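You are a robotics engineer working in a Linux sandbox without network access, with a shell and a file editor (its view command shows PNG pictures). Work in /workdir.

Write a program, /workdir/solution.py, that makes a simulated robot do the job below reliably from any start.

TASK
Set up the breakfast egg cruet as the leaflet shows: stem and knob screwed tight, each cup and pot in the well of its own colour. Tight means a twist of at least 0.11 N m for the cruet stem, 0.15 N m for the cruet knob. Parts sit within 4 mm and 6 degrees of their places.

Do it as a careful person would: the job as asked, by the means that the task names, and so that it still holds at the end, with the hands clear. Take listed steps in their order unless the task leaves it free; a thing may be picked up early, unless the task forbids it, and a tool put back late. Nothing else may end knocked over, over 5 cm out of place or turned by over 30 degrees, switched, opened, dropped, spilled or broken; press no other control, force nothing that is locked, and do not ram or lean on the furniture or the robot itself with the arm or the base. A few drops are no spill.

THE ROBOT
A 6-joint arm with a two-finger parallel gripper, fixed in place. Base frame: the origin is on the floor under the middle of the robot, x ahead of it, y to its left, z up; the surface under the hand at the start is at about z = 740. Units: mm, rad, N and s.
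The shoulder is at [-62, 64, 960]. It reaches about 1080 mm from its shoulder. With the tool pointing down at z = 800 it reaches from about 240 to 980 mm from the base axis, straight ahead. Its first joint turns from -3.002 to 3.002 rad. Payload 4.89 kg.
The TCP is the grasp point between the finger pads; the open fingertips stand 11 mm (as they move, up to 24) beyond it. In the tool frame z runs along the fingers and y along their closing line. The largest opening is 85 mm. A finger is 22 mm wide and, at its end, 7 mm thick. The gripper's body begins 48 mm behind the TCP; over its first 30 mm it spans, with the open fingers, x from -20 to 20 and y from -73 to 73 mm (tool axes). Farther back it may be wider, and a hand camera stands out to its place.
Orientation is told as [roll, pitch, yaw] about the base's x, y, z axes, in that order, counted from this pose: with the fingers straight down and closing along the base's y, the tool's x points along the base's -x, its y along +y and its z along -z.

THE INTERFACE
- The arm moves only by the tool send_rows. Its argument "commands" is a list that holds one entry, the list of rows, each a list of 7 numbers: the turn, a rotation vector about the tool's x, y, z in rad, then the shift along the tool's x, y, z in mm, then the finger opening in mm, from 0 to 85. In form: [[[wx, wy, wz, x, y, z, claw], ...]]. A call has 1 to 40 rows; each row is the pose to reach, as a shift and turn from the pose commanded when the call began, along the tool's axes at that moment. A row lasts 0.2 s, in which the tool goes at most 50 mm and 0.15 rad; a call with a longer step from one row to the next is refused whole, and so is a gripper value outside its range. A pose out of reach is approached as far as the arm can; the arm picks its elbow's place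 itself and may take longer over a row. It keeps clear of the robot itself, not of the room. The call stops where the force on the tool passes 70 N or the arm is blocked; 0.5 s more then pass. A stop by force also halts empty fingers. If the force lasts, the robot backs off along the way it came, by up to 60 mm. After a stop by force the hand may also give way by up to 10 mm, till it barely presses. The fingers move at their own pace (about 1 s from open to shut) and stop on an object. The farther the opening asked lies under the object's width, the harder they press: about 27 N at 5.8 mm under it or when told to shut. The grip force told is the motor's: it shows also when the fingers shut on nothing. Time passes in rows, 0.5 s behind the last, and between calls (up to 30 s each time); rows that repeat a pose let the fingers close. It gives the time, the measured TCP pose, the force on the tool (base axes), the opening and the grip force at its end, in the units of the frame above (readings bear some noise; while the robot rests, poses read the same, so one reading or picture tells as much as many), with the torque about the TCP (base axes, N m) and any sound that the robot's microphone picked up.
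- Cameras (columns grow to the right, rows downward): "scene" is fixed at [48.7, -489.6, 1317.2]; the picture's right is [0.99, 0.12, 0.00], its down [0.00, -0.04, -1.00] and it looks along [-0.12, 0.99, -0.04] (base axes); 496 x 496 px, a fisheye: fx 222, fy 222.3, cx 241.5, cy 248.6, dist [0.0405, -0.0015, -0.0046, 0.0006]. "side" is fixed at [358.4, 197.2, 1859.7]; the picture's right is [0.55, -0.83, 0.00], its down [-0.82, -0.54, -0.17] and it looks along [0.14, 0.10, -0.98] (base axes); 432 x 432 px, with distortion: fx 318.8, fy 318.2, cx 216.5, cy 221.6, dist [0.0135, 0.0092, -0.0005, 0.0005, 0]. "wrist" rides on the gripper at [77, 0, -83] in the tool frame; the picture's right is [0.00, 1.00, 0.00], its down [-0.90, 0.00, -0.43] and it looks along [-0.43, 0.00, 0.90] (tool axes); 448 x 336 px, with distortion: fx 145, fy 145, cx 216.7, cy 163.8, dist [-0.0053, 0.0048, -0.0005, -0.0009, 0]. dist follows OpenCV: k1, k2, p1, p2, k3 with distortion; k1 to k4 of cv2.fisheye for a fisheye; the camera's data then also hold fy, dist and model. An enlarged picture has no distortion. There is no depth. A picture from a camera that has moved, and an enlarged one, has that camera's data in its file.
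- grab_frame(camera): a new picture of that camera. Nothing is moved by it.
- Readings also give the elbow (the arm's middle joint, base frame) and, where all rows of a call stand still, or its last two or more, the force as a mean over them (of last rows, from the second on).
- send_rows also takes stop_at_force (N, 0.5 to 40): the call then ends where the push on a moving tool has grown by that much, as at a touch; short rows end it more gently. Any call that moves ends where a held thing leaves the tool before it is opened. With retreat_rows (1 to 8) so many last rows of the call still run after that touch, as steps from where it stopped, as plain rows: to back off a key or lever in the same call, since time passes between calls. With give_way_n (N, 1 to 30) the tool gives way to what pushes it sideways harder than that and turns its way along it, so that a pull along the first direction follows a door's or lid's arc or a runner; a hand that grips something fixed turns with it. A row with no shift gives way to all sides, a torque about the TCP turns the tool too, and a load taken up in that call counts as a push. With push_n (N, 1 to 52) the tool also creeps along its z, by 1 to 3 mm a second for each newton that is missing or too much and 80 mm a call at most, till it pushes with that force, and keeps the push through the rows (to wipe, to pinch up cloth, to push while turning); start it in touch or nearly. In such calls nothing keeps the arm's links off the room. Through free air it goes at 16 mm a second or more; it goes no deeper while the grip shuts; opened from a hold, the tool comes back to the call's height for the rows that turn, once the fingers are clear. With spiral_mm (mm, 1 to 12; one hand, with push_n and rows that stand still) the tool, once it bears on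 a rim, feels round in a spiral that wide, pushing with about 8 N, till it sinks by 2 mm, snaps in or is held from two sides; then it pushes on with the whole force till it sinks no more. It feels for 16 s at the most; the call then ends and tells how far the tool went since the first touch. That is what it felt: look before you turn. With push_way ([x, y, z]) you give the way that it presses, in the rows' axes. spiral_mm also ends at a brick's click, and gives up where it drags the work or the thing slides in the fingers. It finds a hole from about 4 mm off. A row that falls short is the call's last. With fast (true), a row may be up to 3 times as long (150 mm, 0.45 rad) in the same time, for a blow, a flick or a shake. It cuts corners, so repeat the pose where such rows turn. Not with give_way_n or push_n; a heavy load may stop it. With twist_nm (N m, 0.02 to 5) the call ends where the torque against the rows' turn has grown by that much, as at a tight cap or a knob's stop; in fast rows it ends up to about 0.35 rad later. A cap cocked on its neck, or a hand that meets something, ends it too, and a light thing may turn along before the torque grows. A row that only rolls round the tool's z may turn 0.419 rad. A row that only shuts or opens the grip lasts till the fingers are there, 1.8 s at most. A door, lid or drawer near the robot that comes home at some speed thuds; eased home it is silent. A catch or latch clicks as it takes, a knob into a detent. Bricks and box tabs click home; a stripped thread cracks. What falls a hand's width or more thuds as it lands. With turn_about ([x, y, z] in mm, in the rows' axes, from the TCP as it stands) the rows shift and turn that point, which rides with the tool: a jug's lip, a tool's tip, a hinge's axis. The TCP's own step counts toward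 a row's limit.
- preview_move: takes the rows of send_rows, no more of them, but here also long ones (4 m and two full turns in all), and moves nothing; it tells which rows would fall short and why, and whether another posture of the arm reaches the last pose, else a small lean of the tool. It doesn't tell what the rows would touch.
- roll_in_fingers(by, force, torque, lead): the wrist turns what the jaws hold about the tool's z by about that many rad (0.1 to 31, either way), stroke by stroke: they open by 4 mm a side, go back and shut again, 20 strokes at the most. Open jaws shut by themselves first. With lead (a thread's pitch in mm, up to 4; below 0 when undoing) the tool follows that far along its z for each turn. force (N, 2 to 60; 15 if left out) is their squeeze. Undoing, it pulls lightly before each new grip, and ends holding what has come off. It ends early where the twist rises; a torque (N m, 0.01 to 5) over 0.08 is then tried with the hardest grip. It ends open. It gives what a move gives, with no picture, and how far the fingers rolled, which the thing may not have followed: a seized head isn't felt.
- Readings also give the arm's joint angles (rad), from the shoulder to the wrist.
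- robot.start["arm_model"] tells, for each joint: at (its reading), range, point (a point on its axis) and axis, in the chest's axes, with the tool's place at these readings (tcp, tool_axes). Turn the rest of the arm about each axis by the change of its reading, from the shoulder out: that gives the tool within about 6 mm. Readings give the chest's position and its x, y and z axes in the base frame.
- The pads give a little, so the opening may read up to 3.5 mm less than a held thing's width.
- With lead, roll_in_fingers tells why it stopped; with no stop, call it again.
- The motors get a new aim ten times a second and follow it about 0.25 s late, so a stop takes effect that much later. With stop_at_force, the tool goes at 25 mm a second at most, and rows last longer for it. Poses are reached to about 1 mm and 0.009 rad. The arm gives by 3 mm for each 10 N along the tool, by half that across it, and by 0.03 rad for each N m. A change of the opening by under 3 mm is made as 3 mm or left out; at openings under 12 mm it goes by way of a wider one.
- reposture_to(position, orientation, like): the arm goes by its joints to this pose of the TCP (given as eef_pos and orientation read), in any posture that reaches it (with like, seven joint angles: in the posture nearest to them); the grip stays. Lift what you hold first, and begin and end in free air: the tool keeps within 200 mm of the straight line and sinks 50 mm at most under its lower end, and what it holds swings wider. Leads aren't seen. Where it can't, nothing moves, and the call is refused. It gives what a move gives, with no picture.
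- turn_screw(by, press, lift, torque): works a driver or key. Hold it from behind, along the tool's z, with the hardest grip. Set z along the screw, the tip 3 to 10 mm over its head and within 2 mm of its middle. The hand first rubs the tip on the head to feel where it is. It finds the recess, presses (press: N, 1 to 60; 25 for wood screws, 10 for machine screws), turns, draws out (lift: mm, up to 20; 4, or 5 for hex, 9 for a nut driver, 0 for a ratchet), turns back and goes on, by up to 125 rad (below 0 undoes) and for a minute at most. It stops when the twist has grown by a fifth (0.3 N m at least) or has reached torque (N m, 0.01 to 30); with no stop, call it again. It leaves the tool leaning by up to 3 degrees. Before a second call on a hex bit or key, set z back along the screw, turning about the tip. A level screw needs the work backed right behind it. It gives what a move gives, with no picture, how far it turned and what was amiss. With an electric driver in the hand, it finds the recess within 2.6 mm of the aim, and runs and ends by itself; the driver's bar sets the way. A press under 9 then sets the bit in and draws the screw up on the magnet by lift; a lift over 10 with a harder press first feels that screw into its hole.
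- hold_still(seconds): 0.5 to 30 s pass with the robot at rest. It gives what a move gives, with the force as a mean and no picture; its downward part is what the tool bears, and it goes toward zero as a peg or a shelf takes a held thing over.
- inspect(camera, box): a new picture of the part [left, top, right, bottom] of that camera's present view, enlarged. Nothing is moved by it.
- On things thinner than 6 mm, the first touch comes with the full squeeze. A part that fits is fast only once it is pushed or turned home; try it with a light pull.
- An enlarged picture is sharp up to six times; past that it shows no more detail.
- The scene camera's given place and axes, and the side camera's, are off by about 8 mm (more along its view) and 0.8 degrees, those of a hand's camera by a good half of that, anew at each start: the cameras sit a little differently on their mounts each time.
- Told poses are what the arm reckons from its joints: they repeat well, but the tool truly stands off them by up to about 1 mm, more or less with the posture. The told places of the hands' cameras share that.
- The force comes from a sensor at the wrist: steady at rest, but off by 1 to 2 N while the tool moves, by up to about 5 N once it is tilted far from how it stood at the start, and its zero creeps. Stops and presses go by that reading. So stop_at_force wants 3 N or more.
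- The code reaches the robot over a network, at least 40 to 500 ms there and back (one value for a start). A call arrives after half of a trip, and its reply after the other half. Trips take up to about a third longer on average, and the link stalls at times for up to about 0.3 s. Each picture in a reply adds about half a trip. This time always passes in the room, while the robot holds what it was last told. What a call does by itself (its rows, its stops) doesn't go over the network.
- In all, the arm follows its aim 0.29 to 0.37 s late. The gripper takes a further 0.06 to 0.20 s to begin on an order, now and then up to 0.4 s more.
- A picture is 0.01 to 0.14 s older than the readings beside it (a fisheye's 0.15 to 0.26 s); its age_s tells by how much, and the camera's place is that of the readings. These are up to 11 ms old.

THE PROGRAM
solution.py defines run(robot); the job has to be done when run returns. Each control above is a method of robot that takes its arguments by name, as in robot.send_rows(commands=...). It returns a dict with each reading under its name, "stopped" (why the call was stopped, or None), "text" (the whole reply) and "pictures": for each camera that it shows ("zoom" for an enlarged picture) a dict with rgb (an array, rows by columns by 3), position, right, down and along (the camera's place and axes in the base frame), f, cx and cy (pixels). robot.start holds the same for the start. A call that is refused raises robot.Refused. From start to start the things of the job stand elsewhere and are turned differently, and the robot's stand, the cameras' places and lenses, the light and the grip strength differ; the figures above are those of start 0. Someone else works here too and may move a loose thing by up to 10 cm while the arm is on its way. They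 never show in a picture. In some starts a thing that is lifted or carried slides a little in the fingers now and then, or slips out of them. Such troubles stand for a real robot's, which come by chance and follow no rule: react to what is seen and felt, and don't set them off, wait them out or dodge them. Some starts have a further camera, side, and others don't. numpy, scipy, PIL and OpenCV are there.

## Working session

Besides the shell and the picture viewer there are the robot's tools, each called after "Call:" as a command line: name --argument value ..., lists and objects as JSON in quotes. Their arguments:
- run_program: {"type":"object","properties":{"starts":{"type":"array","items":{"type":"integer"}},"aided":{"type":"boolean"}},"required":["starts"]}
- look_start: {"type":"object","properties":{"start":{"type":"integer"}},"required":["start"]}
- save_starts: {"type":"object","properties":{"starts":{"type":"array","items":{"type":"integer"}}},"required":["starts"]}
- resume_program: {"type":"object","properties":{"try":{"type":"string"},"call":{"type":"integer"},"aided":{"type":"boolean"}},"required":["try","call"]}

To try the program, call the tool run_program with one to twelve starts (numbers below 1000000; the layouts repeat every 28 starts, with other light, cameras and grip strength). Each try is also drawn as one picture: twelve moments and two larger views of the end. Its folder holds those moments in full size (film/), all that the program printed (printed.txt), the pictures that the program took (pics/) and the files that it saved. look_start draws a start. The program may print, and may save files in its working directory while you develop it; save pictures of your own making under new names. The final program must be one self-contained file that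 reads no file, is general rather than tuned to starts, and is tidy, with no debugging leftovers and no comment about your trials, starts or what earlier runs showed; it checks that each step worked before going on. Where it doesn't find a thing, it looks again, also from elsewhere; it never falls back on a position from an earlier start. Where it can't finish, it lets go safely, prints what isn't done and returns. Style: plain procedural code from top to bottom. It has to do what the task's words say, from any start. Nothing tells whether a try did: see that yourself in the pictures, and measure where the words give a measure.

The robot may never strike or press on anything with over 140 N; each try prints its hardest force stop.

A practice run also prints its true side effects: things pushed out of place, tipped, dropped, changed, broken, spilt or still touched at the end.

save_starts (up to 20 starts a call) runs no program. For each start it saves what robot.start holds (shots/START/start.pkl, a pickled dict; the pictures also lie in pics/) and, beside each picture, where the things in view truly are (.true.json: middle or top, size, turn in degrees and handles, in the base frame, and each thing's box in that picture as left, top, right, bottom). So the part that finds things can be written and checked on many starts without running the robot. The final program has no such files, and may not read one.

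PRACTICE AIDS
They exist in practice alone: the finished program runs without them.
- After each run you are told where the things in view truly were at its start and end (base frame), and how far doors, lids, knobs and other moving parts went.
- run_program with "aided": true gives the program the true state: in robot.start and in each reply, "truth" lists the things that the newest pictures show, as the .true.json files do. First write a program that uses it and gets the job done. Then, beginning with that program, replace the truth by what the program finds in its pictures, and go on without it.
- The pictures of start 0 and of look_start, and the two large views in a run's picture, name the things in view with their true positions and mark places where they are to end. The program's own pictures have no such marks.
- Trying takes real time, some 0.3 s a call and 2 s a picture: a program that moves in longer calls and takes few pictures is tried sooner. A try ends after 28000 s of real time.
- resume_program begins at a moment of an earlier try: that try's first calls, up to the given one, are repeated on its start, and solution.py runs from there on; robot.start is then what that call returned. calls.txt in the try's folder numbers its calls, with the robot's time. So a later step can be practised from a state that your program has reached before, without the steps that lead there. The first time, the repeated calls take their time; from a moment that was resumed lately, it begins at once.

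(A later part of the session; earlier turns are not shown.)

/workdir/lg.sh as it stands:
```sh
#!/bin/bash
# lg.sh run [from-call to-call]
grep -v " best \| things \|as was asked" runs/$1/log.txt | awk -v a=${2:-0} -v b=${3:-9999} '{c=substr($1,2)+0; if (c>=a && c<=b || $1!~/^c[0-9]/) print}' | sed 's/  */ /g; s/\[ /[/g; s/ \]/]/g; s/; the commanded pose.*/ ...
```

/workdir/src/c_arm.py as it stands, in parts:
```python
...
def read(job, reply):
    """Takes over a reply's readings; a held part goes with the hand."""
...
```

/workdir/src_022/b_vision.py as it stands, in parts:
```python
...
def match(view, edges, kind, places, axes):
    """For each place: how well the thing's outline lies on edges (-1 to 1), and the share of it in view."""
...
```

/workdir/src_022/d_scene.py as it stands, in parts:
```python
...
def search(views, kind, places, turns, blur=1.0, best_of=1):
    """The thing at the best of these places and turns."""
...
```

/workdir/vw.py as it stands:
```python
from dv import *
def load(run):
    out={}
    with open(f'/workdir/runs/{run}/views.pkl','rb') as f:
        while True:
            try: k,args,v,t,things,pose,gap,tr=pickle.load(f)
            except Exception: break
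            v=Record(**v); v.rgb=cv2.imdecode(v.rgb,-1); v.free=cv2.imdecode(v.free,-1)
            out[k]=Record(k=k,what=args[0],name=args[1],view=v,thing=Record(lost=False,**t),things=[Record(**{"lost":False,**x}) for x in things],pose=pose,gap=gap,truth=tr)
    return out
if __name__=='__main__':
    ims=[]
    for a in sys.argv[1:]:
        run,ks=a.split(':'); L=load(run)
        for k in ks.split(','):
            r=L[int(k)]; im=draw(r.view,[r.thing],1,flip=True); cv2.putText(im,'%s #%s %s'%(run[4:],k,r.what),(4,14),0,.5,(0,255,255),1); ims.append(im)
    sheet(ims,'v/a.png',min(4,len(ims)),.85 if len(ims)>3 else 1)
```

```bash
cd /workdir && cat > t26.py <<'E'
"""time from the closing to the slip-out, and where"""
import re,glob,sys
for d in sorted(glob.glob('runs/02[0-9]_*')):
    L=open(d+'/log.txt').readlines(); F={int(l.split(' ',1)[0]):l for l in open(d+'/full.txt')}
    n=0
    for i,l in enumerate(L):
        m=re.match(r'c(\d+) t(\d+) closed',l)
        if m: c0=int(m[1]); n+=1
        m=re.match(r'c(\d+) t(\d+) LOST (.*?) ([\d.]+) ',l)
        if m and not any('INJECTED' in x for x in L[max(0,i-3):i]):
            c=int(m[1]); out=[]
            for k in range(c0,c+1):
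                t=re.search(r'time_s: ([\d.]+) \| eef_pos: \[(.*?)\].*finger_gap: ([\d.]+)',F[k])
                if t:
                    if k==c0: t0=float(t[1])
                    out.append('%.1f:z%s,g%s'%(float(t[1])-t0,t[2].split()[2],t[3]))
            print(d[5:],'grip',n,m[3],' '.join(out))
E
python3 t26.py
```

```text
020_start69 grip 12 white pot 0.0:z790.8,g31.6 2.2:z816.5,g31.6 4.6:z875.2,g0.0 5.7:z875.3,g0.0
020_start69 grip 15 black pot 0.0:z791.5,g31.1 2.2:z816.7,g31.1 5.3:z977.4,g0.0 6.5:z977.4,g0.0
020_start77 grip 10 black pot 0.0:z768.8,g31.2 2.2:z791.6,g31.2 4.0:z839.5,g0.0 5.4:z839.5,g0.0
020_start77 grip 12 black pot 0.0:z791.9,g31.2 2.6:z816.4,g31.2 5.0:z876.7,g0.0 6.4:z876.7,g0.0
020_start80 grip 11 white pot 0.0:z792.0,g31.4 2.5:z821.5,g20.7Traceback (most recent call last):
  File "/workdir/t26.py", line 4, in <module>
    L=open(d+'/log.txt').readlines(); F={int(l.split(' ',1)[0]):l for l in open(d+'/full.txt')}
                                                                           ~~~~^^^^^^^^^^^^^^^
FileNotFoundError: [Errno 2] No such file or directory: 'runs/021_start60/full.txt'
```

```bash
cd /workdir && sed -i "s/runs\/02\[0-9\]_\*/runs\/02[2-9]_*/" t26.py && python3 t26.py; ./lg.sh 023_start108 100 160 | grep -v "close2\|close3\|board <" | cut -c1-190; ./lg.sh 023_start84 350 382 | grep -v "close2\|close3\|board <" | cut -c1-190; ls runs/023_start94/film; sed -n '153,157p' runs/023_start94/full.txt | cut -c1-250
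```

```text
022_start69 grip 1 stem 0.0:z827.7,g21.6 2.1:z852.8,g21.6 7.0:z912.7,g21.6 10.9:z886.7,g5.6 12.1:z886.7,g5.6
023_start108 grip 3 knob 0.0:z772.7,g26.0 2.6:z797.7,g26.0 4.6:z940.7,g0.0 5.9:z940.5,g0.0
023_start108 grip 17 spoon 0.0:z872.0,g5.3 2.3:z902.9,g0.0 3.6:z903.0,g0.0
023_start84 grip 15 spoon 0.0:z873.2,g5.3 4.7:z958.3,g3.6 9.7:z1005.2,g3.6 12.2:z1004.8,g1.7
023_start94 grip 5 knob 0.0:z772.2,g25.8 2.1:z797.0,g25.8 7.0:z939.7,g0.0 8.1:z939.7,g0.0
023_start96 grip 2 ring 0.0:z774.1,g23.8 2.8:z798.9,g23.8 7.9:z942.5,g23.8 11.0:z942.0,g23.8 14.8:z919.0,g23.8 16.2:z919.2,g23.8 17.6:z919.2,g23.8 20.5:z910.1,g23.8 23.2:z889.3,g23.8 24.6:z889.3,g23.8 27.1:z942.1,g0.0 28.7:z942.1,g0.0
023_start96 grip 13 egg 0.0:z778.3,g41.8 2.8:z802.6,g41.8 4.8:z866.8,g36.7 6.3:z866.6,g36.7
023_start96 grip 14 egg 0.0:z778.6,g42.1 2.6:z802.9,g36.4 4.0:z802.7,g36.4
023_start99 grip 1 stem 0.0:z828.4,g22.1 2.4:z854.4,g5.7 3.8:z854.3,g5.7
c101 t330 confirm knob <knob [752.8 -14.3 740.1] yaw 0.0 s 0.84> [0.42 0.14 0.13] [0.2 0.03 -0.08] #11 
c104 t338 closed knob 26.00 [-0.34 0.51 0.64 0 0] [0 -0.3 0.2] False 
c105 t338 taken knob <knob [752.9 -13.6 740.1] yaw 0.0 s 0.73> [0.07 0.23 0] #12 
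c107 t342 !! send_rows heard: thud stopped in row 6: the held thing left the tool
c108 t344 LOST knob 0.00 [752.7 -12.9 940.5 -0.26 0] 
c115 t361 close knob <knob [691.2 7.9 745.7] yaw -104.2 s 0.45> 89.51 #13 
c123 t386 wide knob [753.15 -12.74 740] (0.81, array([668., 13., 752])) (0.66, array([671., 12., 748])) (0.5, array([666., 16., 753])) #16 
c130 t412 close knob <knob [653.6 16.9 752.7] yaw 72.9 s 0.86> 89.53 #17 
c133 t422 confirm knob <knob [653.4 17.2 752.7] yaw 73.3 s 0.76> [-0.24 0.33 0.05] [0.18 0.04 -0.07] #20 
c136 t429 closed knob 25.20 [-0.47 -0.09 0.03 0 0] [0 -0.7 0.3] False 
c140 t438 hold knob 25.20 0.37 [0 -0.1 0] 0.68 [0 0.1 0.4] #21 
c142 t445 lowered knob 0.78 [-0.58 -0.29 0.78 0 0] [1.1 0.4 1.4] 25.20 
c154 t471 close knob <knob [732.9 10.3 740.1] yaw -110.5 s 0.90> 0.82 #22 
c156 t479 confirm knob <knob [733 10.3 740.1] yaw -110.5 s 0.84> [0.25 0.08 0.13] [0.2 0.04 -0.07] #25 
c159 t486 closed knob 0.00 [-0.23 0.11 -0.36 0 0] [-0.2 -0.4 -0.1] False 
c159 t486 BAD GRIP knob 0.00 None 
c355 t990 closed spoon 5.30 [0.36 0.03 0.36 0 0] [0.1 0 -0.8] False 
c358 t1002 LOST spoon 1.70 [420.8 306.3 1004.8 2.2 0.21] 
c366 t1017 reviewed spoon <head [421.5 306.6 786] yaw -53.6 s 0.23> [-0.36 0.03 -0.04] 0.49 #69 
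c366 t1017 close spoon <spoon [374.1 291.9 743.7] yaw 27.2 s 0.28> 85.52 #70 | [93.4 -23.5 15.7] tilt 86 yaw 5.0
c373 t1044 wide spoon [420.77 306.52 740] (0.62, array([494., 188., 763])) (0.6, array([495., 202., 759])) (0.58, array([494., 194., 761])) #73 | [-0.7 44.1 0.4] tilt 86 yaw 5.0
c380 t1078 close spoon <spoon [495.4 174.1 760.9] yaw 79.5 s 0.58> 88.33 #74 | [1.7 -15 1.4] tilt 86 yaw 5.0
c380 t1078 STUCK spoon the hand has no room there 
00_0s.png
01_34s.png
02_62s.png
03_126s.png
04_165s.png
05_302s.png
06_380s.png
07_477s.png
08_600s.png
09_787s.png
10_973s.png
11_1194s.png
153 send_rows {'commands': (2, [0.0, 0.0, 0.0, 0.0, 0.0, 0.0, 0.0])} -> time_s: 431.0 | eef_pos: [680.7, 160.5, 772.2] | orientation: [-0.002, 0.0, 0.002] | wrist_force: [0.9, 1.0, 0.3] | mean force: [0.57, 0.86, 0.17] | ft_torque: [-0.12, 0.14, 0.01
154 inspect {'camera': 'wrist', 'box': [165, 163, 257, 233]} -> 4.74 times; it has an f, cx and cy of its own
155 send_rows {'commands': (6, [-0.0, 0.0, -0.0, 0.04, 0.09, -25.1, 0.0]), 'stop_at_force': 12.0} -> time_s: 433.1 | eef_pos: [680.3, 160.5, 797.0] | orientation: [-0.002, 0.0, 0.002] | wrist_force: [0.3, 0.6, -0.5] | ft_torque: [-0.08, 0.05, 0.0] | 
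156 send_rows {'commands': (20, [-0.0, -0.0, -1.17, 54.61, 46.69, -142.87, 0.0])} -> time_s: 438.0 | eef_pos: [625.7, 207.8, 939.7] | orientation: [-0.002, 0.001, 1.169] | wrist_force: [0.7, 0.4, -0.5] | ft_torque: [-0.05, 0.07, 0.0] | finger_gap: 0.
157 send_rows {'commands': (2, [0.0, 0.0, 0.0, 0.0, 0.0, 0.0, 0.0])} -> time_s: 439.1 | eef_pos: [625.7, 207.8, 939.7] | orientation: [-0.002, 0.001, 1.167] | wrist_force: [0.4, 0.3, -0.4] | mean force: [0.51, 0.27, -0.33] | ft_torque: [-0.05, 0.03, 
```

```bash
cd /workdir && cat > t27.py <<'E'
import re,glob,sys,ast,numpy as np
def wrap(a,p): return (a+p/2)%p-p/2
for d in sorted(glob.glob('runs/%s_*'%sys.argv[1])):
    T={int(l.split(' ',1)[0]):ast.literal_eval(l.split(' ',1)[1]) for l in open(d+'/truths.txt')}
    L=open(d+'/log.txt').read()
    out=[]
    for pat in ('confirm ring','hold ring','(seated|reviewed) ring','hold knob','confirm red cup','support ring'):
        m=list(re.finditer(r'c(\d+) t\d+ '+pat+'(.*)',L))
        if not m: continue
        m=m[-1] if pat in('confirm ring','hold ring') else m[0]
        c=int(m[1]); ks=[k for k in sorted(T) if k>=c and {'cruet base','spoon ring'}<={t[0] for t in T[k]}]
        r=[t for t in T[ks[0]] if t[0]=='spoon ring'][0]; b=[t for t in T[ks[0]] if t[0]=='cruet base'][0]
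        y=re.search(r'yaw (\S+) s (\S+)>',m[0])
        out.append('%s %+.0f'%(pat.split()[0][:4]+pat.split()[-1][:2],wrap(r[3]-b[3],90))+(' (err %+.1f s%s)'%(wrap(float(y[1])-r[3],90),y[2]) if pat=='support ring' else ''))
    print(d[5:],' | '.join(out[2:]),re.findall(r'lowered ring (\S+)',L))
E
python3 t27.py 023; python3 t27.py 020
```

```text
023_start102 (seari +0 | holdkn +0 | confcu +1 | suppri +1 (err +1.7 s0.78) ['-0.49']
023_start103 (seari -1 | holdkn -1 | confcu +0 | suppri +0 (err +0.9 s0.59) ['-0.19']
023_start108 (seari +0 | holdkn +0 | confcu +0 | suppri +0 (err -0.6 s0.62) ['-0.52']
023_start109 (seari +0 | holdkn +0 | confcu +2 | suppri +2 (err +0.5 s0.50) ['-0.61']
023_start110 (seari +0 | holdkn +0 | confcu +0 | suppri +0 (err -0.5 s0.54) ['-0.53']
023_start111 (seari +0 | holdkn +0 | confcu +1 | suppri +1 (err +0.1 s0.50) ['-0.36']
023_start84 (seari +2 | holdkn +2 | confcu +1 | suppri +1 (err -0.1 s0.59) ['-0.44']
023_start88 (seari +1 | holdkn +1 | confcu +3 | suppri +3 (err -0.5 s0.51) ['-0.45']
023_start94 (seari -1 | confcu -1 | suppri -1 (err -0.1 s0.58) ['-0.48', '-1.10']
023_start96 (seari +10 | holdkn +10 | confcu +10 | suppri +10 (err +0.6 s0.53) ['6.79']
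023_start97 (seari -1 | holdkn -1 | confcu -1 | suppri -1 (err +0.8 s0.43) ['-0.85']
023_start99 (seari +1 | holdkn +1 | confcu +2 | suppri +2 (err +0.0 s0.58) ['-0.70']
020_start60 (seari +1 | holdkn +1 | confcu +1 | suppri +1 (err +1.3 s0.57) ['-0.42']
020_start63 (seari +0 | holdkn +0 | confcu +0 | suppri +0 (err +0.8 s0.50) ['-0.60']
020_start65 (seari -1 | holdkn -1 | confcu -1 | suppri -1 (err -0.7 s0.54) ['-0.30']
020_start68 (seari +2 | holdkn +2 | confcu +2 | suppri +2 (err +0.0 s0.55) ['-0.62']
020_start69 (seari +1 | holdkn +1 | confcu +1 | suppri +1 (err +0.2 s0.67) ['-0.67']
020_start71 (seari -1 | holdkn -1 | confcu -1 | suppri -1 (err +1.1 s0.48) ['-1.15']
020_start72 (seari +1 | holdkn +1 | confcu +2 | suppri +2 (err +0.1 s0.53) ['-0.88']
020_start75  []
020_start76 (seari +0 | holdkn +0 | confcu -2 | suppri -2 (err +0.0 s0.53) ['-0.55']
020_start77 (seari +1 | confcu +1 | suppri +1 (err +0.1 s0.62) ['-0.93']
020_start79 (seari +1 | holdkn +1 | confcu +1 | suppri +1 (err +0.7 s0.49) ['-0.70']
020_start80 (seari +4 | holdkn +4 | confcu +4 | suppri +4 (err -1.3 s0.68) ['-0.15']
```

```bash
cd /workdir && cat vw2.py; python3 vw2.py 420 4 023_start84:74,75,76 023_start94:27 023_start96:9 023_start88:9 023_start108:17 023_start99:3
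```

```text
from vw import *
# vw2.py scale cols run:k,k ...  (overlay drawn thin)
sc=float(sys.argv[1]); cols=int(sys.argv[2]); ims=[]
for a in sys.argv[3:]:
    run,ks=a.split(':'); L=load(run)
    for k in ks.split(','):
        r=L[int(k)]; v=r.view
        uv=project(v,visible_outline(v,r.thing,())[0]); c=(uv.min(0)+uv.max(0))/2; h=max(np.ptp(uv,axis=0).max()/2+12,40)
        z=sc/(2*h); M=np.array([[-z,0,sc/2+z*c[0]],[0,-z,sc/2+z*c[1]]])
        im=cv2.warpAffine(v.rgb[...,::-1].copy(),M,(int(sc),int(sc)),flags=cv2.INTER_CUBIC)
        for u in (uv@M[:,:2].T+M[:,2])[::2]: cv2.circle(im,tuple((u*16).astype(int).tolist()),12,(0,255,0),-1,cv2.LINE_AA,4)
        cv2.putText(im,'%s #%s %s'%(run[9:],k,r.what),(4,14),0,.5,(0,255,255),1); ims.append(im)
sheet(ims,'v/a.png',cols,1)
```

View /workdir/v/a.png

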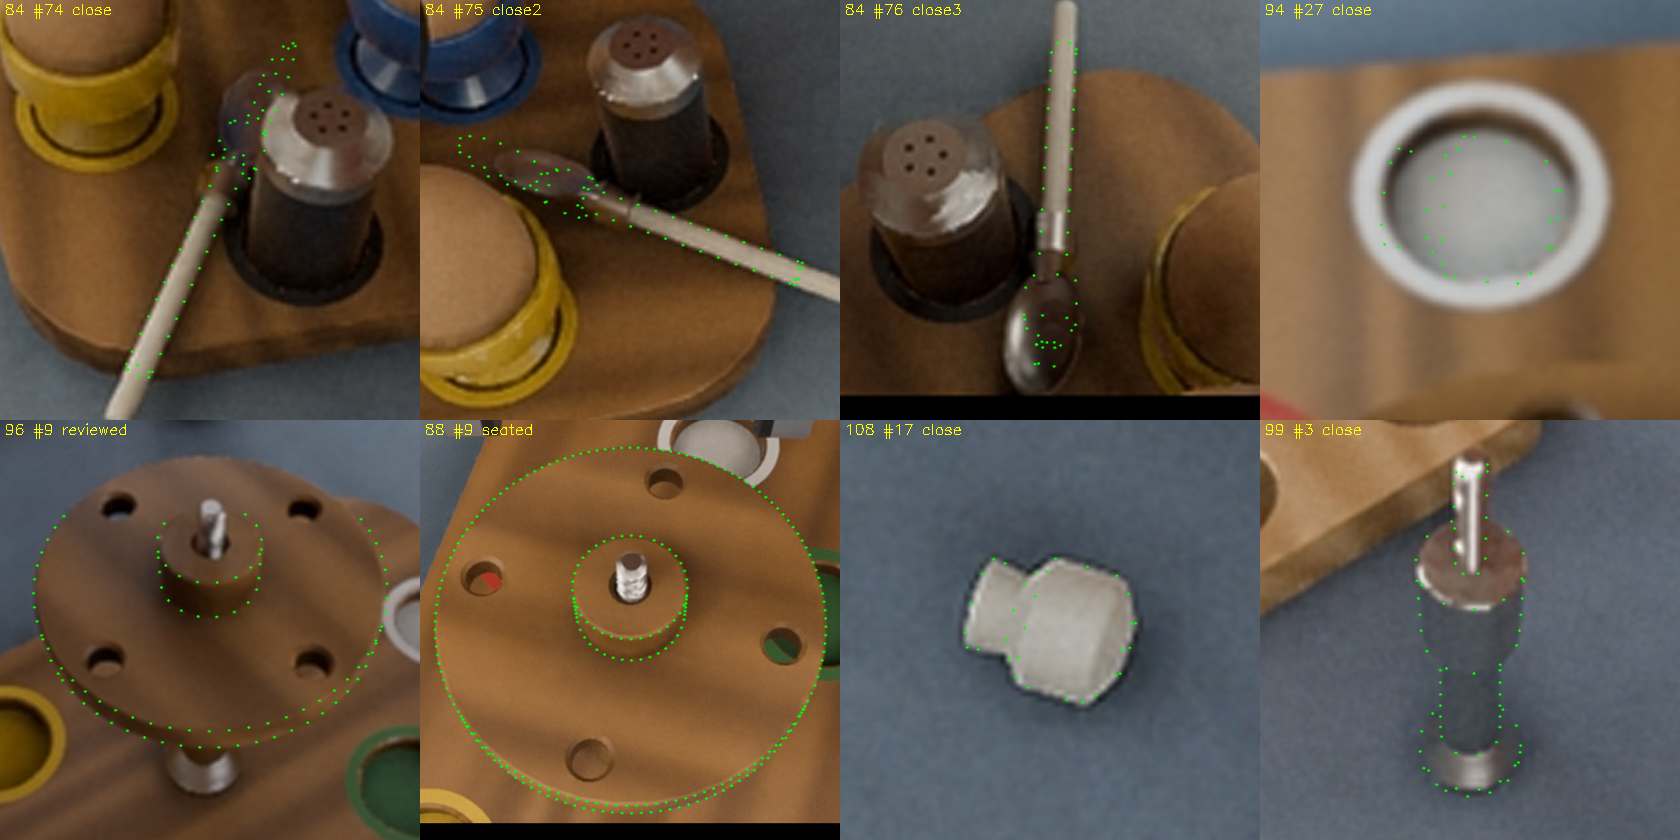

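```bash
cd /workdir && for d in runs/023*; do echo -n "${d:14} "; grep -h "reviewed stem\|reviewed knob" $d/log.txt | tail -2 | sed 's/.*reviewed //; s/<.*s \(0\.[0-9]*\)>/\1/; s/#.*//; s/  */ /g' | tr '\n' '|'; grep -h "rolled\|tighten" $d/log.txt | awk '/rolled/{printf " R"} /tighten/{ if (match($0,/row [0-9]+/)) printf "%s,", substr($0,RSTART+4,RLENGTH-4); else printf "-," }'; echo; done; cat vw.py
```

```text
102 stem 0.54 [0.16 0.1 0.54] 0.08 |knob 0.76 [0.47 0.9 0.9 ] 0.25 | R R13,3, R R R13,3,
103 stem 0.58 [0.27 0.38 0.61] 0.21 |knob 0.57 [-0.14 0.85 1.44] 0.62 | R R23,3, R R R13,3,
108 stem 0.63 [ 0.43 -0.28 0.33] 0.36 |knob 0.72 [ 0.8 -0.73 1.18] 0.41 | R R10,3, R R R11,3,
109 stem 0.61 [ 0.35 -0.22 0.39] 0.30 |knob 0.66 [0.51 0.2 0.77] 0.28 | R R21,3, R R R9,3,
110 stem 0.57 [ 0.33 -0.06 0.25] 0.26 |knob 0.68 [-0.37 -0.86 0.58] 0.34 | R R12,3, R R R10,4,
111 stem 0.50 [0.4 0.16 0.48] 0.13 |knob 0.52 [ 0.83 -0.15 1.09] 0.57 | R R14,3, R R R10,3,
84 stem 0.55 [0.12 0.22 1.21] 0.25 |knob 0.75 [-0.48 -0.14 0.91] 0.30 | R R13,3, R R R11,3,
88 stem 0.53 [0.58 0.06 0.33] 0.32 |knob 0.60 [ 0.42 -0.83 1.55] 0.43 | R R13,3, R R R10,3,
94 stem 0.53 [0.14 0.09 0.25] 0.16 |stem 0.55 [ 0.38 -0.07 0.54] 0.41 | R R14,3,
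96 stem 0.48 [ 0.52 -0.45 -0.1 ] 0.26 |knob 0.80 [ 0.41 -0.06 0.57] 0.21 | R R20,3, R R R10,3,
97 stem 0.55 [-0.16 -0.31 0.51] 0.36 |knob 0.71 [ 1.23 -0.94 0.95] 0.47 | R R13,3, R R R11,3,
99 stem 0.59 [0.47 0.11 0.87] 0.17 |knob 0.66 [1.47 0.4 1.02] 0.34 | R R14,3, R R R9,3,
from dv import *
def load(run):
    out={}
    with open(f'/workdir/runs/{run}/views.pkl','rb') as f:
        while True:
            try: k,args,v,t,things,pose,gap,tr=pickle.load(f)
            except Exception: break
            v=Record(**v); v.rgb=cv2.imdecode(v.rgb,-1); v.free=cv2.imdecode(v.free,-1)
            out[k]=Record(k=k,what=args[0],name=args[1],view=v,thing=Record(lost=False,**t),things=[Record(**{"lost":False,**x}) for x in things],pose=pose,gap=gap,truth=tr)
    return out
if __name__=='__main__':
    ims=[]
    for a in sys.argv[1:]:
        run,ks=a.split(':'); L=load(run)
        for k in ks.split(','):
            r=L[int(k)]; im=draw(r.view,[r.thing],1,flip=True); cv2.putText(im,'%s #%s %s'%(run[4:],k,r.what),(4,14),0,.5,(0,255,255),1); ims.append(im)
    sheet(ims,'v/a.png',min(4,len(ims)),.85 if len(ims)>3 else 1)
```

```bash
cd /workdir && wc -l src/*.py && cat src/a_head.py
```

```text
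   90 src/a_head.py
  297 src/b_vision.py
  264 src/c_arm.py
  265 src/d_scene.py
  660 src/e_task.py
 1576 total
"""Sets up the egg cruet in the leaflet's order: stem, spoon ring, knob, cups, pots, eggs, spoons.

All seeing is done with the hand camera, which is first calibrated on the base's painted wells.
Things are found by fitting their outlines to the edges in pictures. Units: mm, rad, N.
"""
from functools import lru_cache
from itertools import permutations, product

import cv2
import numpy as np
from scipy.optimize import least_squares
from scipy.spatial.transform import Rotation

TABLE = 740.0
UP = np.array([0.0, 0.0, 1.0])
LEVEL = np.eye(3)
SHOULDER = np.array([60.0, 0.0, 960.0])

# Sizes of the cruet. A profile lists (radius, height) from a part's foot to its top.
DECK = 18.0
WELL_FLOOR = 10.0
CUP_WELLS = [(58, -50), (58, 50), (-58, 50), (-58, -50)]
POT_WELLS = [(-116, 0), (116, 0)]
RING_HOLES = [(34, 0), (0, 34), (-34, 0), (0, -34)]
RACK_HOLES = [(-81, 0), (-27, 0), (27, 0), (81, 0)]
PROFILES = {
    "stem": [(0, 0), (14, 0), (14, 4.5), (8, 13.5), (6.8, 60), (11, 64), (11, 90), (3, 90), (3, 119.5), (0, 119.5)],
    "ring": [(0, 0), (43, 0), (43, 7.5), (12, 7.5), (12, 19.5), (0, 19.5)],
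    "knob": [(0, 0), (9.2, 0), (8, 8), (13, 12), (13, 24), (12, 26), (6, 30), (0, 30)],
    "cup": [(0, 0), (17, 0), (17, 8), (11, 14), (11, 16), (19, 23), (23.5, 30), (25, 36), (25, 46), (0, 46)],
    "pot": [(0, 0), (16, 0), (16, 53.6), (9, 60), (0, 60)],
    "egg": [(0, 0), (7, 0), (13, 4), (18, 10), (20.7, 17), (21.5, 24), (20.5, 32), (17.5, 41), (13, 49),
            (7, 54), (0, 55.5)],
    "spoon": [(0, 0), (3.5, 0), (3.5, 70), (6.5, 70), (6.5, 80.5), (3, 86), (0, 86)],
}
# Where a part shows its own colour: between two heights, at a share of its radius.
SKINS = {"stem": (10, 85, 0.5), "ring": (6, 7, 0.8), "knob": (14, 26, 0.7), "cup": (36, 45, 0.5),
         "pot": (5, 30, 0.9), "egg": (18, 42, 0.7), "spoon": (5, 65, 0.5)}
# The tilt (rad) of a part that has fallen over; the ring can only lean on something.
FALLEN = {"stem": 1.6, "ring": 0.37, "knob": 1.57, "cup": 1.31, "pot": 1.57, "egg": 1.68, "spoon": 1.52}
# A colour is (brightness against the picture, red against green, blue against green); see colour_at.
COLOURS = {"red": (-0.35, 0.76, -0.16), "yellow": (-0.2, 0.13, -0.85), "green": (-0.3, -0.45, -0.46),
           "blue": (-0.27, -0.53, 0.42), "white": (0.08, 0.01, -0.04), "black": (-0.42, -0.12, 0.1),
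           "steel": (-0.1, 0.0, 0.0), "wood": (-0.15, 0.33, -0.51), "shell": (0.05, 0.24, -0.32)}
# The parts in the leaflet's order.
PARTS = [("stem", "steel"), ("ring", "wood"), ("knob", "white"), ("cup", "red"), ("cup", "yellow"), ("cup", "green"),
         ("cup", "blue"), ("pot", "white"), ("pot", "black")] + [("egg", "shell")] * 4 + [("spoon", "steel")] * 4
# How a part is held: at this height over its foot, where it has this width. A fallen spoon is held by its handle.
GRIPS = {"stem": (69, 22), "ring": (15, 24), "knob": (13, 26), "cup": (31, 50), "pot": (33, 32), "egg": (20, 42),
         "spoon": (99, 5), "handle": (52, 7)}
# The opening that is asked to hold a part, where it must not get the full grip.
GENTLY = {"egg": 37.0}
# Heights over a part's final place: where it enters its seat, and where it is let go or screwing begins.
# A spoon slides the last bit by itself, since the knob leaves the fingers no room to open farther down.
SEATS = {"stem": (12, 4), "ring": (30, 0), "knob": (10, 6.6), "cup": (8, 0), "pot": (8, 0), "egg": (12, 4),
         "spoon": (70, 8), "handle": (70, 38)}
# A carried part stops this far over where it enters its seat, since it may have slid down in the fingers.
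HOVER = 30
# A part counts as seen in its seat when this share of its outline lies on edges, and as upright within this tilt.
CLEARLY = {"stem": 0.38, "ring": 0.4, "knob": 0.42, "cup": 0.42, "pot": 0.45, "egg": 0.6, "spoon": 0.33}
UPRIGHT = 0.095
# A part that the hand holds with more lean than this (rad) is first stood down and taken afresh.
MOST_LEAN = {"stem": 0.03, "knob": 0.03, "ring": 0.6}
# The threaded parts, and the twist (N m) that they are given: well over what the task asks for.
THREADED = ("stem", "knob")
TWIST = 0.26
# The hand's leans and yaws that are tried. A part that is not round fits its seat at every so many of these yaws.
LEANS = np.radians(sorted(range(-52, 53, 4), key=abs))
YAWS = 48
YAW_STEPS = {"ring": YAWS // 4, "spoon": YAWS}
# Furniture as blocks: (middle along its x, half length, half width, margin, height). A wall stands behind the leaflet.
BLOCKS = {
    "base": [(0, 99, 39, 46, DECK), (0, 0, 0, 3, 30)],
    "tray": [(0, 54, 54, 16, 18)],
    "rack": [(0, 105, 16, 0, 84), (-103, 2, 30, 0, 84), (103, 2, 30, 0, 84), (0, 105, 30, 0, 6)],
    "leaflet": [(95 + 9.1 * k, 95 - 9.1 * k, 212, 0, 33 * (k + 1)) for k in range(8)] + [(290, 100, 2000, 0, 2000)],
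}
# The attempts that a part is given.
TRIES = 10


class Record:
    """A bag of named values."""

    def __init__(self, **values):
        vars(self).update(values)


class Stuck(Exception):
    """A step that could not be done."""
```

```bash
cd /workdir && cat src/c_arm.py
```

```text
# ---------------------------------------------------------------- the arm's shape and reach
# A pose is (x, y, z, yaw, lean): the closing line stays level, the fingers lean towards heading(yaw).
# The yaw is not wrapped, so that it tells how far the wrist is wound.

def tool_axes(poses):
    ahead, sin, cos = heading(poses[..., 3]), np.sin(poses[..., 4:]), np.cos(poses[..., 4:])
    return np.stack([-cos * ahead - sin * UP, np.cross(UP, ahead), sin * ahead - cos * UP], -1)


def shifted(poses, shift):
    return np.concatenate([poses[..., :3] + shift, poses[..., 3:]], -1)


def backed(poses, distance):
    """The poses drawn back, halfway between upward and along the fingers."""
    return shifted(poses, distance * unit(UP - tool_axes(poses)[..., 2]))


def fingertip(gap):
    """How far the fingertips stand beyond the TCP."""
    return np.interp(gap, [0, 32, 43, 50, 65, 85], [24.5, 23.8, 22.7, 21.5, 18, 11])


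def posture(poses):
    """Whether the arm can take the poses, how far its wrist is wound, and points along its links."""
    axes = tool_axes(poses)
    hand = poses[..., :3] - 242 * axes[..., 2]
    swing = bearing(hand - SHOULDER) - np.arcsin(np.minimum(1, 134 / span(hand, SHOULDER)))
    left = heading(swing + np.pi / 2)
    link = unit(np.cross(axes[..., 2], left))
    wrist = hand - 100 * link - 127 * left
    ahead, above = ((wrist - SHOULDER) * heading(swing)).sum(-1), wrist[..., 2] - SHOULDER[2]
    stretch = np.hypot(ahead, above)
    nod = np.arctan2(ahead, above) - np.arccos(np.clip((425 ** 2 + stretch ** 2 - 392 ** 2) / (850 * stretch), -1, 1))
    elbow = SHOULDER + 425 * (np.sin(nod)[..., None] * heading(swing) + np.cos(nod)[..., None] * UP) + 7 * left
    rough = swing - poses[..., 3]
    wound = rough + wrap(np.arctan2((link * axes[..., 1]).sum(-1), -(link * axes[..., 0]).sum(-1)) - rough)
    possible = (stretch > 220) & (stretch < 806) & (np.abs(wound) < 3.0)
    possible &= (nod > 0.18 * np.abs(swing) - 0.34) & (span(poses[..., :3], SHOULDER) > 290)
    links = [hand, hand - 100 * link, wrist, 0.75 * wrist + 0.25 * elbow, (wrist + elbow) / 2]
    return Record(possible=possible, wound=wound, links=np.stack(links, -2))


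def within_reach(pose, inward=0.0):
    """The nearest possible pose on the line to the shoulder, after a step inward."""
    steps = np.array(sorted(np.arange(-400, 301, 10), key=abs))[:, None] - inward
    poses = shifted(np.tile(pose, (len(steps), 1)), steps * heading(bearing(pose[:3] - SHOULDER)))
    return poses[posture(poses).possible.argmax()]


def hand_balls(gap):
    """The gripper as balls (x, y, z, radius) in the tool's frame."""
    tip, half = fingertip(gap), gap / 2
    balls = [(0, 0, -78, 31), (0, 0, -110, 40), (0, 0, -150, 40), (0, 0, -195, 40), (-36, 0, -90, 25),
             (84, 0, -96, 22), (55, 0, -110, 12)]
    for x, y in product((-1, 1), (-1, 1)):
        balls += [(7 * x, y * (half + 3.75), tip - depth, 4.5) for depth in (4.5, 13, 23, 34)]
        balls += [(0, y * (half + 8), tip - 22 + 10 * x, 7.5), (9 * x, y * (half + 10), tip - 46, 11),
                  (9 * x, y * (half + 22), tip - 46, 11), (9 * x, y * (half / 2 + 40), tip - 68, 11),
                  (9 * x, y * 58, tip - 90, 12)]
    return np.array(balls, float)


def blocks_of(thing):
    """Upright blocks that hold the thing: (x, y, yaw, half length, half width, margin, top)."""
    if thing.kind in PROFILES:
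        lying = np.hypot(*thing.axes[:2, 2])
        corners = PROFILES[thing.kind][1:-1] + [(11, 116)] * (thing.kind == "spoon")
        corners = [(r, h) for k, (r, h) in enumerate(corners) if lying > 0.2 or all(r > above for above, _ in corners[k + 1:])]
        return [(*on(thing, 0, 0, h)[:2], 0, 0, 0, r, on(thing, 0, 0, h)[2] + r * lying) for r, h in corners]
    return [(*on(thing, x, 0, 0)[:2], bearing(thing.axes[:, 0]), *size, thing.place[2] + top)
            for x, *size, top in BLOCKS[thing.kind]]


def distance_beside(points, x, y, yaw, length, width, margin):
    local = np.abs((points[..., :2] - [x, y]) @ np.array([[np.cos(yaw), -np.sin(yaw)], [np.sin(yaw), np.cos(yaw)]]))
    return np.hypot(np.maximum(local[..., 0] - length, 0), np.maximum(local[..., 1] - width, 0)) - margin


def room_at(places, things):
    """For each place: its level distance from the nearest of the things."""
    return np.min([distance_beside(places, *block) for thing in things for *block, _ in blocks_of(thing)], axis=0)


def clearance(job, poses, gap, spare=(), loaded=False):
    """For each pose: the least distance of arm, hand and load from the table and all things but the spared."""
    balls = hand_balls(gap)
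    if loaded and job.held:
        rims = np.vstack([circle([0, 0, h], r, 99)[:, :3] for r, h in PROFILES[job.held.kind][1:-1]])
        balls = np.vstack([balls, np.c_[job.hold.place + rims @ job.hold.axes.T, np.zeros(len(rims))]])
    centres = poses[:, None, :3] + balls[:, :3] @ tool_axes(poses).transpose(0, 2, 1)
    centres = np.concatenate([centres, posture(poses).links], 1)
    radii = np.r_[balls[:, 3], 55, 55, 55, 45, 45]
    room = centres[..., 2] - TABLE
    for thing in others(job, job.held, *spare):
        for *block, top in blocks_of(thing):
            beside, over = distance_beside(centres, *block), centres[..., 2] - top
            room = np.minimum(room, np.where((beside > 0) & (over > 0), np.hypot(beside, over), np.maximum(beside, over)))
    return (room - radii).min(1)


# ---------------------------------------------------------------- moving

def read(job, reply):
    """Takes over a reply's readings; a held part goes with the hand."""
    job.axes = Rotation.from_euler("xyz", reply["orientation"]).as_matrix() @ np.diag([-1.0, 1.0, -1.0])
    rough = reply["joint angles"][0] - reply["joint angles"][-1]
    yaw = rough + wrap(bearing(job.axes[:, 1]) - np.pi / 2 - rough)
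    job.pose = np.r_[reply["eef_pos"], yaw, np.arctan2(job.axes[:, 2] @ heading(yaw), -job.axes[2, 2])]
    job.gap, job.stopped, job.force = reply["finger_gap"], reply["stopped"], np.array(reply["wrist_force"], float)
    # Rows count from the commanded pose, the aim. The arm follows that in coarse steps, so small misses correct it slowly.
    shift, twist = job.pose[:3] - job.aim.place, Rotation.from_matrix(job.axes @ job.aim.axes.T).as_rotvec()
    share = 1.0 if np.linalg.norm(shift) > 1.3 or np.linalg.norm(twist) > 0.012 else 0.08
    job.aim = thing_at("aim", job.aim.place + share * shift, turn(share * twist) @ job.aim.axes)
    if job.held:
        job.held.place, job.held.axes = job.pose[:3] + job.axes @ job.hold.place, job.axes @ job.hold.axes


def holding(job):
    """Whether a part is in the fingers; one that has left them counts as lost about where that was."""
    if job.held and job.stopped:
        set_opening(job, job.opening)
    if job.held and job.gap < max(0.8 * GRIPS[job.held.grip][1] - 1.5, job.opening + 1.5):
        note("LOST", title(job.held), job.gap, job.pose)
        job.held.lost, job.held = True, None
    return job.held is not None


def follow(job, poses, **options):
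    """Sends the hand along the poses with the present opening; False where a call was stopped."""
    for first in range(0, len(poses), 20):
        batch = np.asarray(poses[first:first + 20])
        shifts = batch[:, :3] - job.aim.place
        rows = np.c_[Rotation.from_matrix(job.aim.axes.T @ tool_axes(batch)).as_rotvec(), shifts @ job.aim.axes,
                     np.full(len(batch), job.opening)]
        reply = job.robot.send_rows(commands=[rows.tolist()], **options)
        short = unit(shifts[-1]) @ (batch[-1, :3] - reply["eef_pos"]) if reply["stopped"] else 0.0
        job.aim = thing_at("aim", batch[-1, :3] - short * unit(shifts[-1]), tool_axes(batch[-1]))
        read(job, reply)
        if job.stopped or np.linalg.norm(job.pose[:3] - batch[-1, :3]) > 15:
            return False
    return True


def line(start, end, step=35.0, swing=False):
    """Poses after the start up to the end: straight, or swinging round the shoulder."""
    def polar(pose):
        return np.r_[span(pose[:3], SHOULDER), bearing(pose[:3] - SHOULDER), pose[2:]]

    count = max(1.15 * np.linalg.norm(end[:3] - start[:3]) / step, 290 * np.linalg.norm(end[3:] - start[3:]) / step)
    shares = np.linspace(0, 1, int(count) + 2)[1:, None]
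    if not swing:
        return start + shares * (end - start)
    path = polar(start) + shares * (polar(end) - polar(start))
    return np.c_[(SHOULDER + path[:, :1] * heading(path[:, 1]))[:, :2], path[:, 2:]]


def settle(job, goal):
    """Takes out what is left between the hand and a pose close by."""
    for _ in range(2):
        if np.abs((goal - job.pose) * [1, 1, 1, 110, 110]).max() > 0.65:
            follow(job, [*line(job.pose, goal), goal])


def raised(pose, height):
    """The pose taken straight up towards the height, as far as the arm can."""
    poses = shifted(np.tile(pose, (15, 1)), np.linspace(0, height - pose[2], 15)[:, None] * UP)
    return poses[np.r_[posture(poses[1:]).possible, False].argmin()]


def route(job, goal):
    """A clear path to the goal: straight if it is near, else up, over and down."""
    tightest = clearance(job, np.array([job.pose, goal]), job.opening, loaded=True).min()
    lowest = TABLE + 85 + (job.pose[2] - job.held.place[2] if job.held else 25)
    ways = [[job.pose, goal]] * bool(np.abs((goal - job.pose) * [1, 1, 0.2, 100, 100]).max() < 30)
    for rise, inward in product((0, 30, 60, 100, 150, 220), (0, 70, 160)):
        height = max(job.pose[2], goal[2], lowest) + rise
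        up, down = [[raised(p, height), within_reach(np.r_[p[:2], height, p[3:]], inward)] for p in (job.pose, goal)]
        ways.append([job.pose, *up, *down[::-1], goal])
    best, wanted = (-np.inf, None), HOVER + 5 if job.held else 18
    for way in ways:
        legs = [(a, b, k == 2) for k, (a, b) in enumerate(zip(way, way[1:])) if k == len(way) - 2 or np.abs(b - a).max() > 1e-3]
        paths = [line(a, b, 12.0, swing) for a, b, swing in legs]
        rooms = np.array([clearance(job, path, job.opening, loaded=True).min() for path in paths])
        slack = (rooms - [wanted if swing else min(18, tightest - 1) for _, _, swing in legs]).min()
        possible = all(posture(path).possible.all() for path, (_, _, swing) in zip(paths, legs) if swing)
        if possible and slack > best[0] and rooms.min() > min(4, tightest - 2):
            best = slack, legs
        if best[0] >= 0:
            break
    if best[1] is None:
        raise Stuck("there is no clear way for the arm")
    return [pose for a, b, swing in best[1] for pose in (*line(a, b, swing=swing), b)] + [goal]


def travel(job, goal):
    """Goes through free air to the goal; gives up early if a held part is lost."""
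    for _ in range(4):
        follow(job, route(job, goal))
        bumped = "force" in str(job.stopped)
        if job.held and not holding(job):
            return
        if bumped:
            follow(job, line(job.pose, raised(job.pose, job.pose[2] + 50)))
            raise Stuck("the hand met something on its way")
        if np.abs((goal - job.pose) * [1, 1, 1, 200, 200]).max() < 8:
            return
    raise Stuck("the arm does not get where it should")


def feel(job, goal, step, force=4.0):
    """Creeps straight to the goal; True where it touches something on the way."""
    return not follow(job, line(job.pose, goal, step), stop_at_force=force)


def set_opening(job, opening):
    job.opening = float(opening)
    read(job, job.robot.send_rows(commands=[[[0.0] * 6 + [job.opening]] * 2]))


# ---------------------------------------------------------------- taking pictures

def lens_of(job, picture):
    """The hand camera of an unenlarged picture, in the tool's frame."""
    view = make_view(job, picture)
    return mount(Record(told_eye=(view.eye - job.pose[:3]) @ job.axes, told_axes=job.axes.T @ view.axes, f=view.f,
                        centre=view.centre), job.correction)


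def blank(view, points):
    cv2.fillConvexPoly(view.free, cv2.convexHull(np.clip(project(view, points), -2e4, 2e4).astype(np.int32)), 0)


def make_view(job, picture):
    """A hand camera picture with its camera, and a mask of what the gripper leaves free."""
    left, _, right = np.linalg.svd(np.column_stack([picture["right"], picture["down"], picture["along"]]))
    view = Record(rgb=picture["rgb"], f=float(picture["f"]), centre=np.array([picture["cx"], picture["cy"]], float),
                  told_eye=np.array(picture["position"], float), told_axes=left @ right)
    mount(view, job.correction)
    view.free = np.zeros(view.rgb.shape[:2], np.uint8)
    view.free[3:-3, 3:-3] = 255
    half, tip = job.gap / 2, fingertip(job.gap)
    blocks = [product((-38, 38), (-45, 45), (-47, -70))]
    for side in (-1, 1):
        blocks.append(product((-12, 12), (side * half, side * (half + 15)), (tip + 1, tip - 40)))
        blocks.append(product((-20, 20), (side * half, side * (half + 50)), (tip - 36, -70)))
    for corners in blocks:
        blank(view, job.pose[:3] + np.array(list(corners), float) @ job.axes.T)
    return view


def look(job, box=(0, 0, 448, 336)):
    return make_view(job, job.robot.inspect(camera="wrist", box=[int(n) for n in box])["pictures"]["zoom"])


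def close_up(job, points, margin):
    """An enlarged picture of the points and a margin (mm) round them."""
    view = Record(eye=job.pose[:3] + job.axes @ job.lens.eye, axes=job.axes @ job.lens.axes, f=job.lens.f, centre=job.lens.centre)
    uv = np.clip(project(view, (np.array(points)[:, None] + margin * np.vstack([LEVEL, -LEVEL])).reshape(-1, 3)), 0, [448, 336])
    half = np.array([4, 3]) * np.clip((np.ptp(uv, axis=0) / [8, 6]).max(), 9.5, 56)
    centre = np.clip((uv.min(0) + uv.max(0)) / 2, half, [448, 336] - half)
    return look(job, np.r_[centre - half, centre + half])
```

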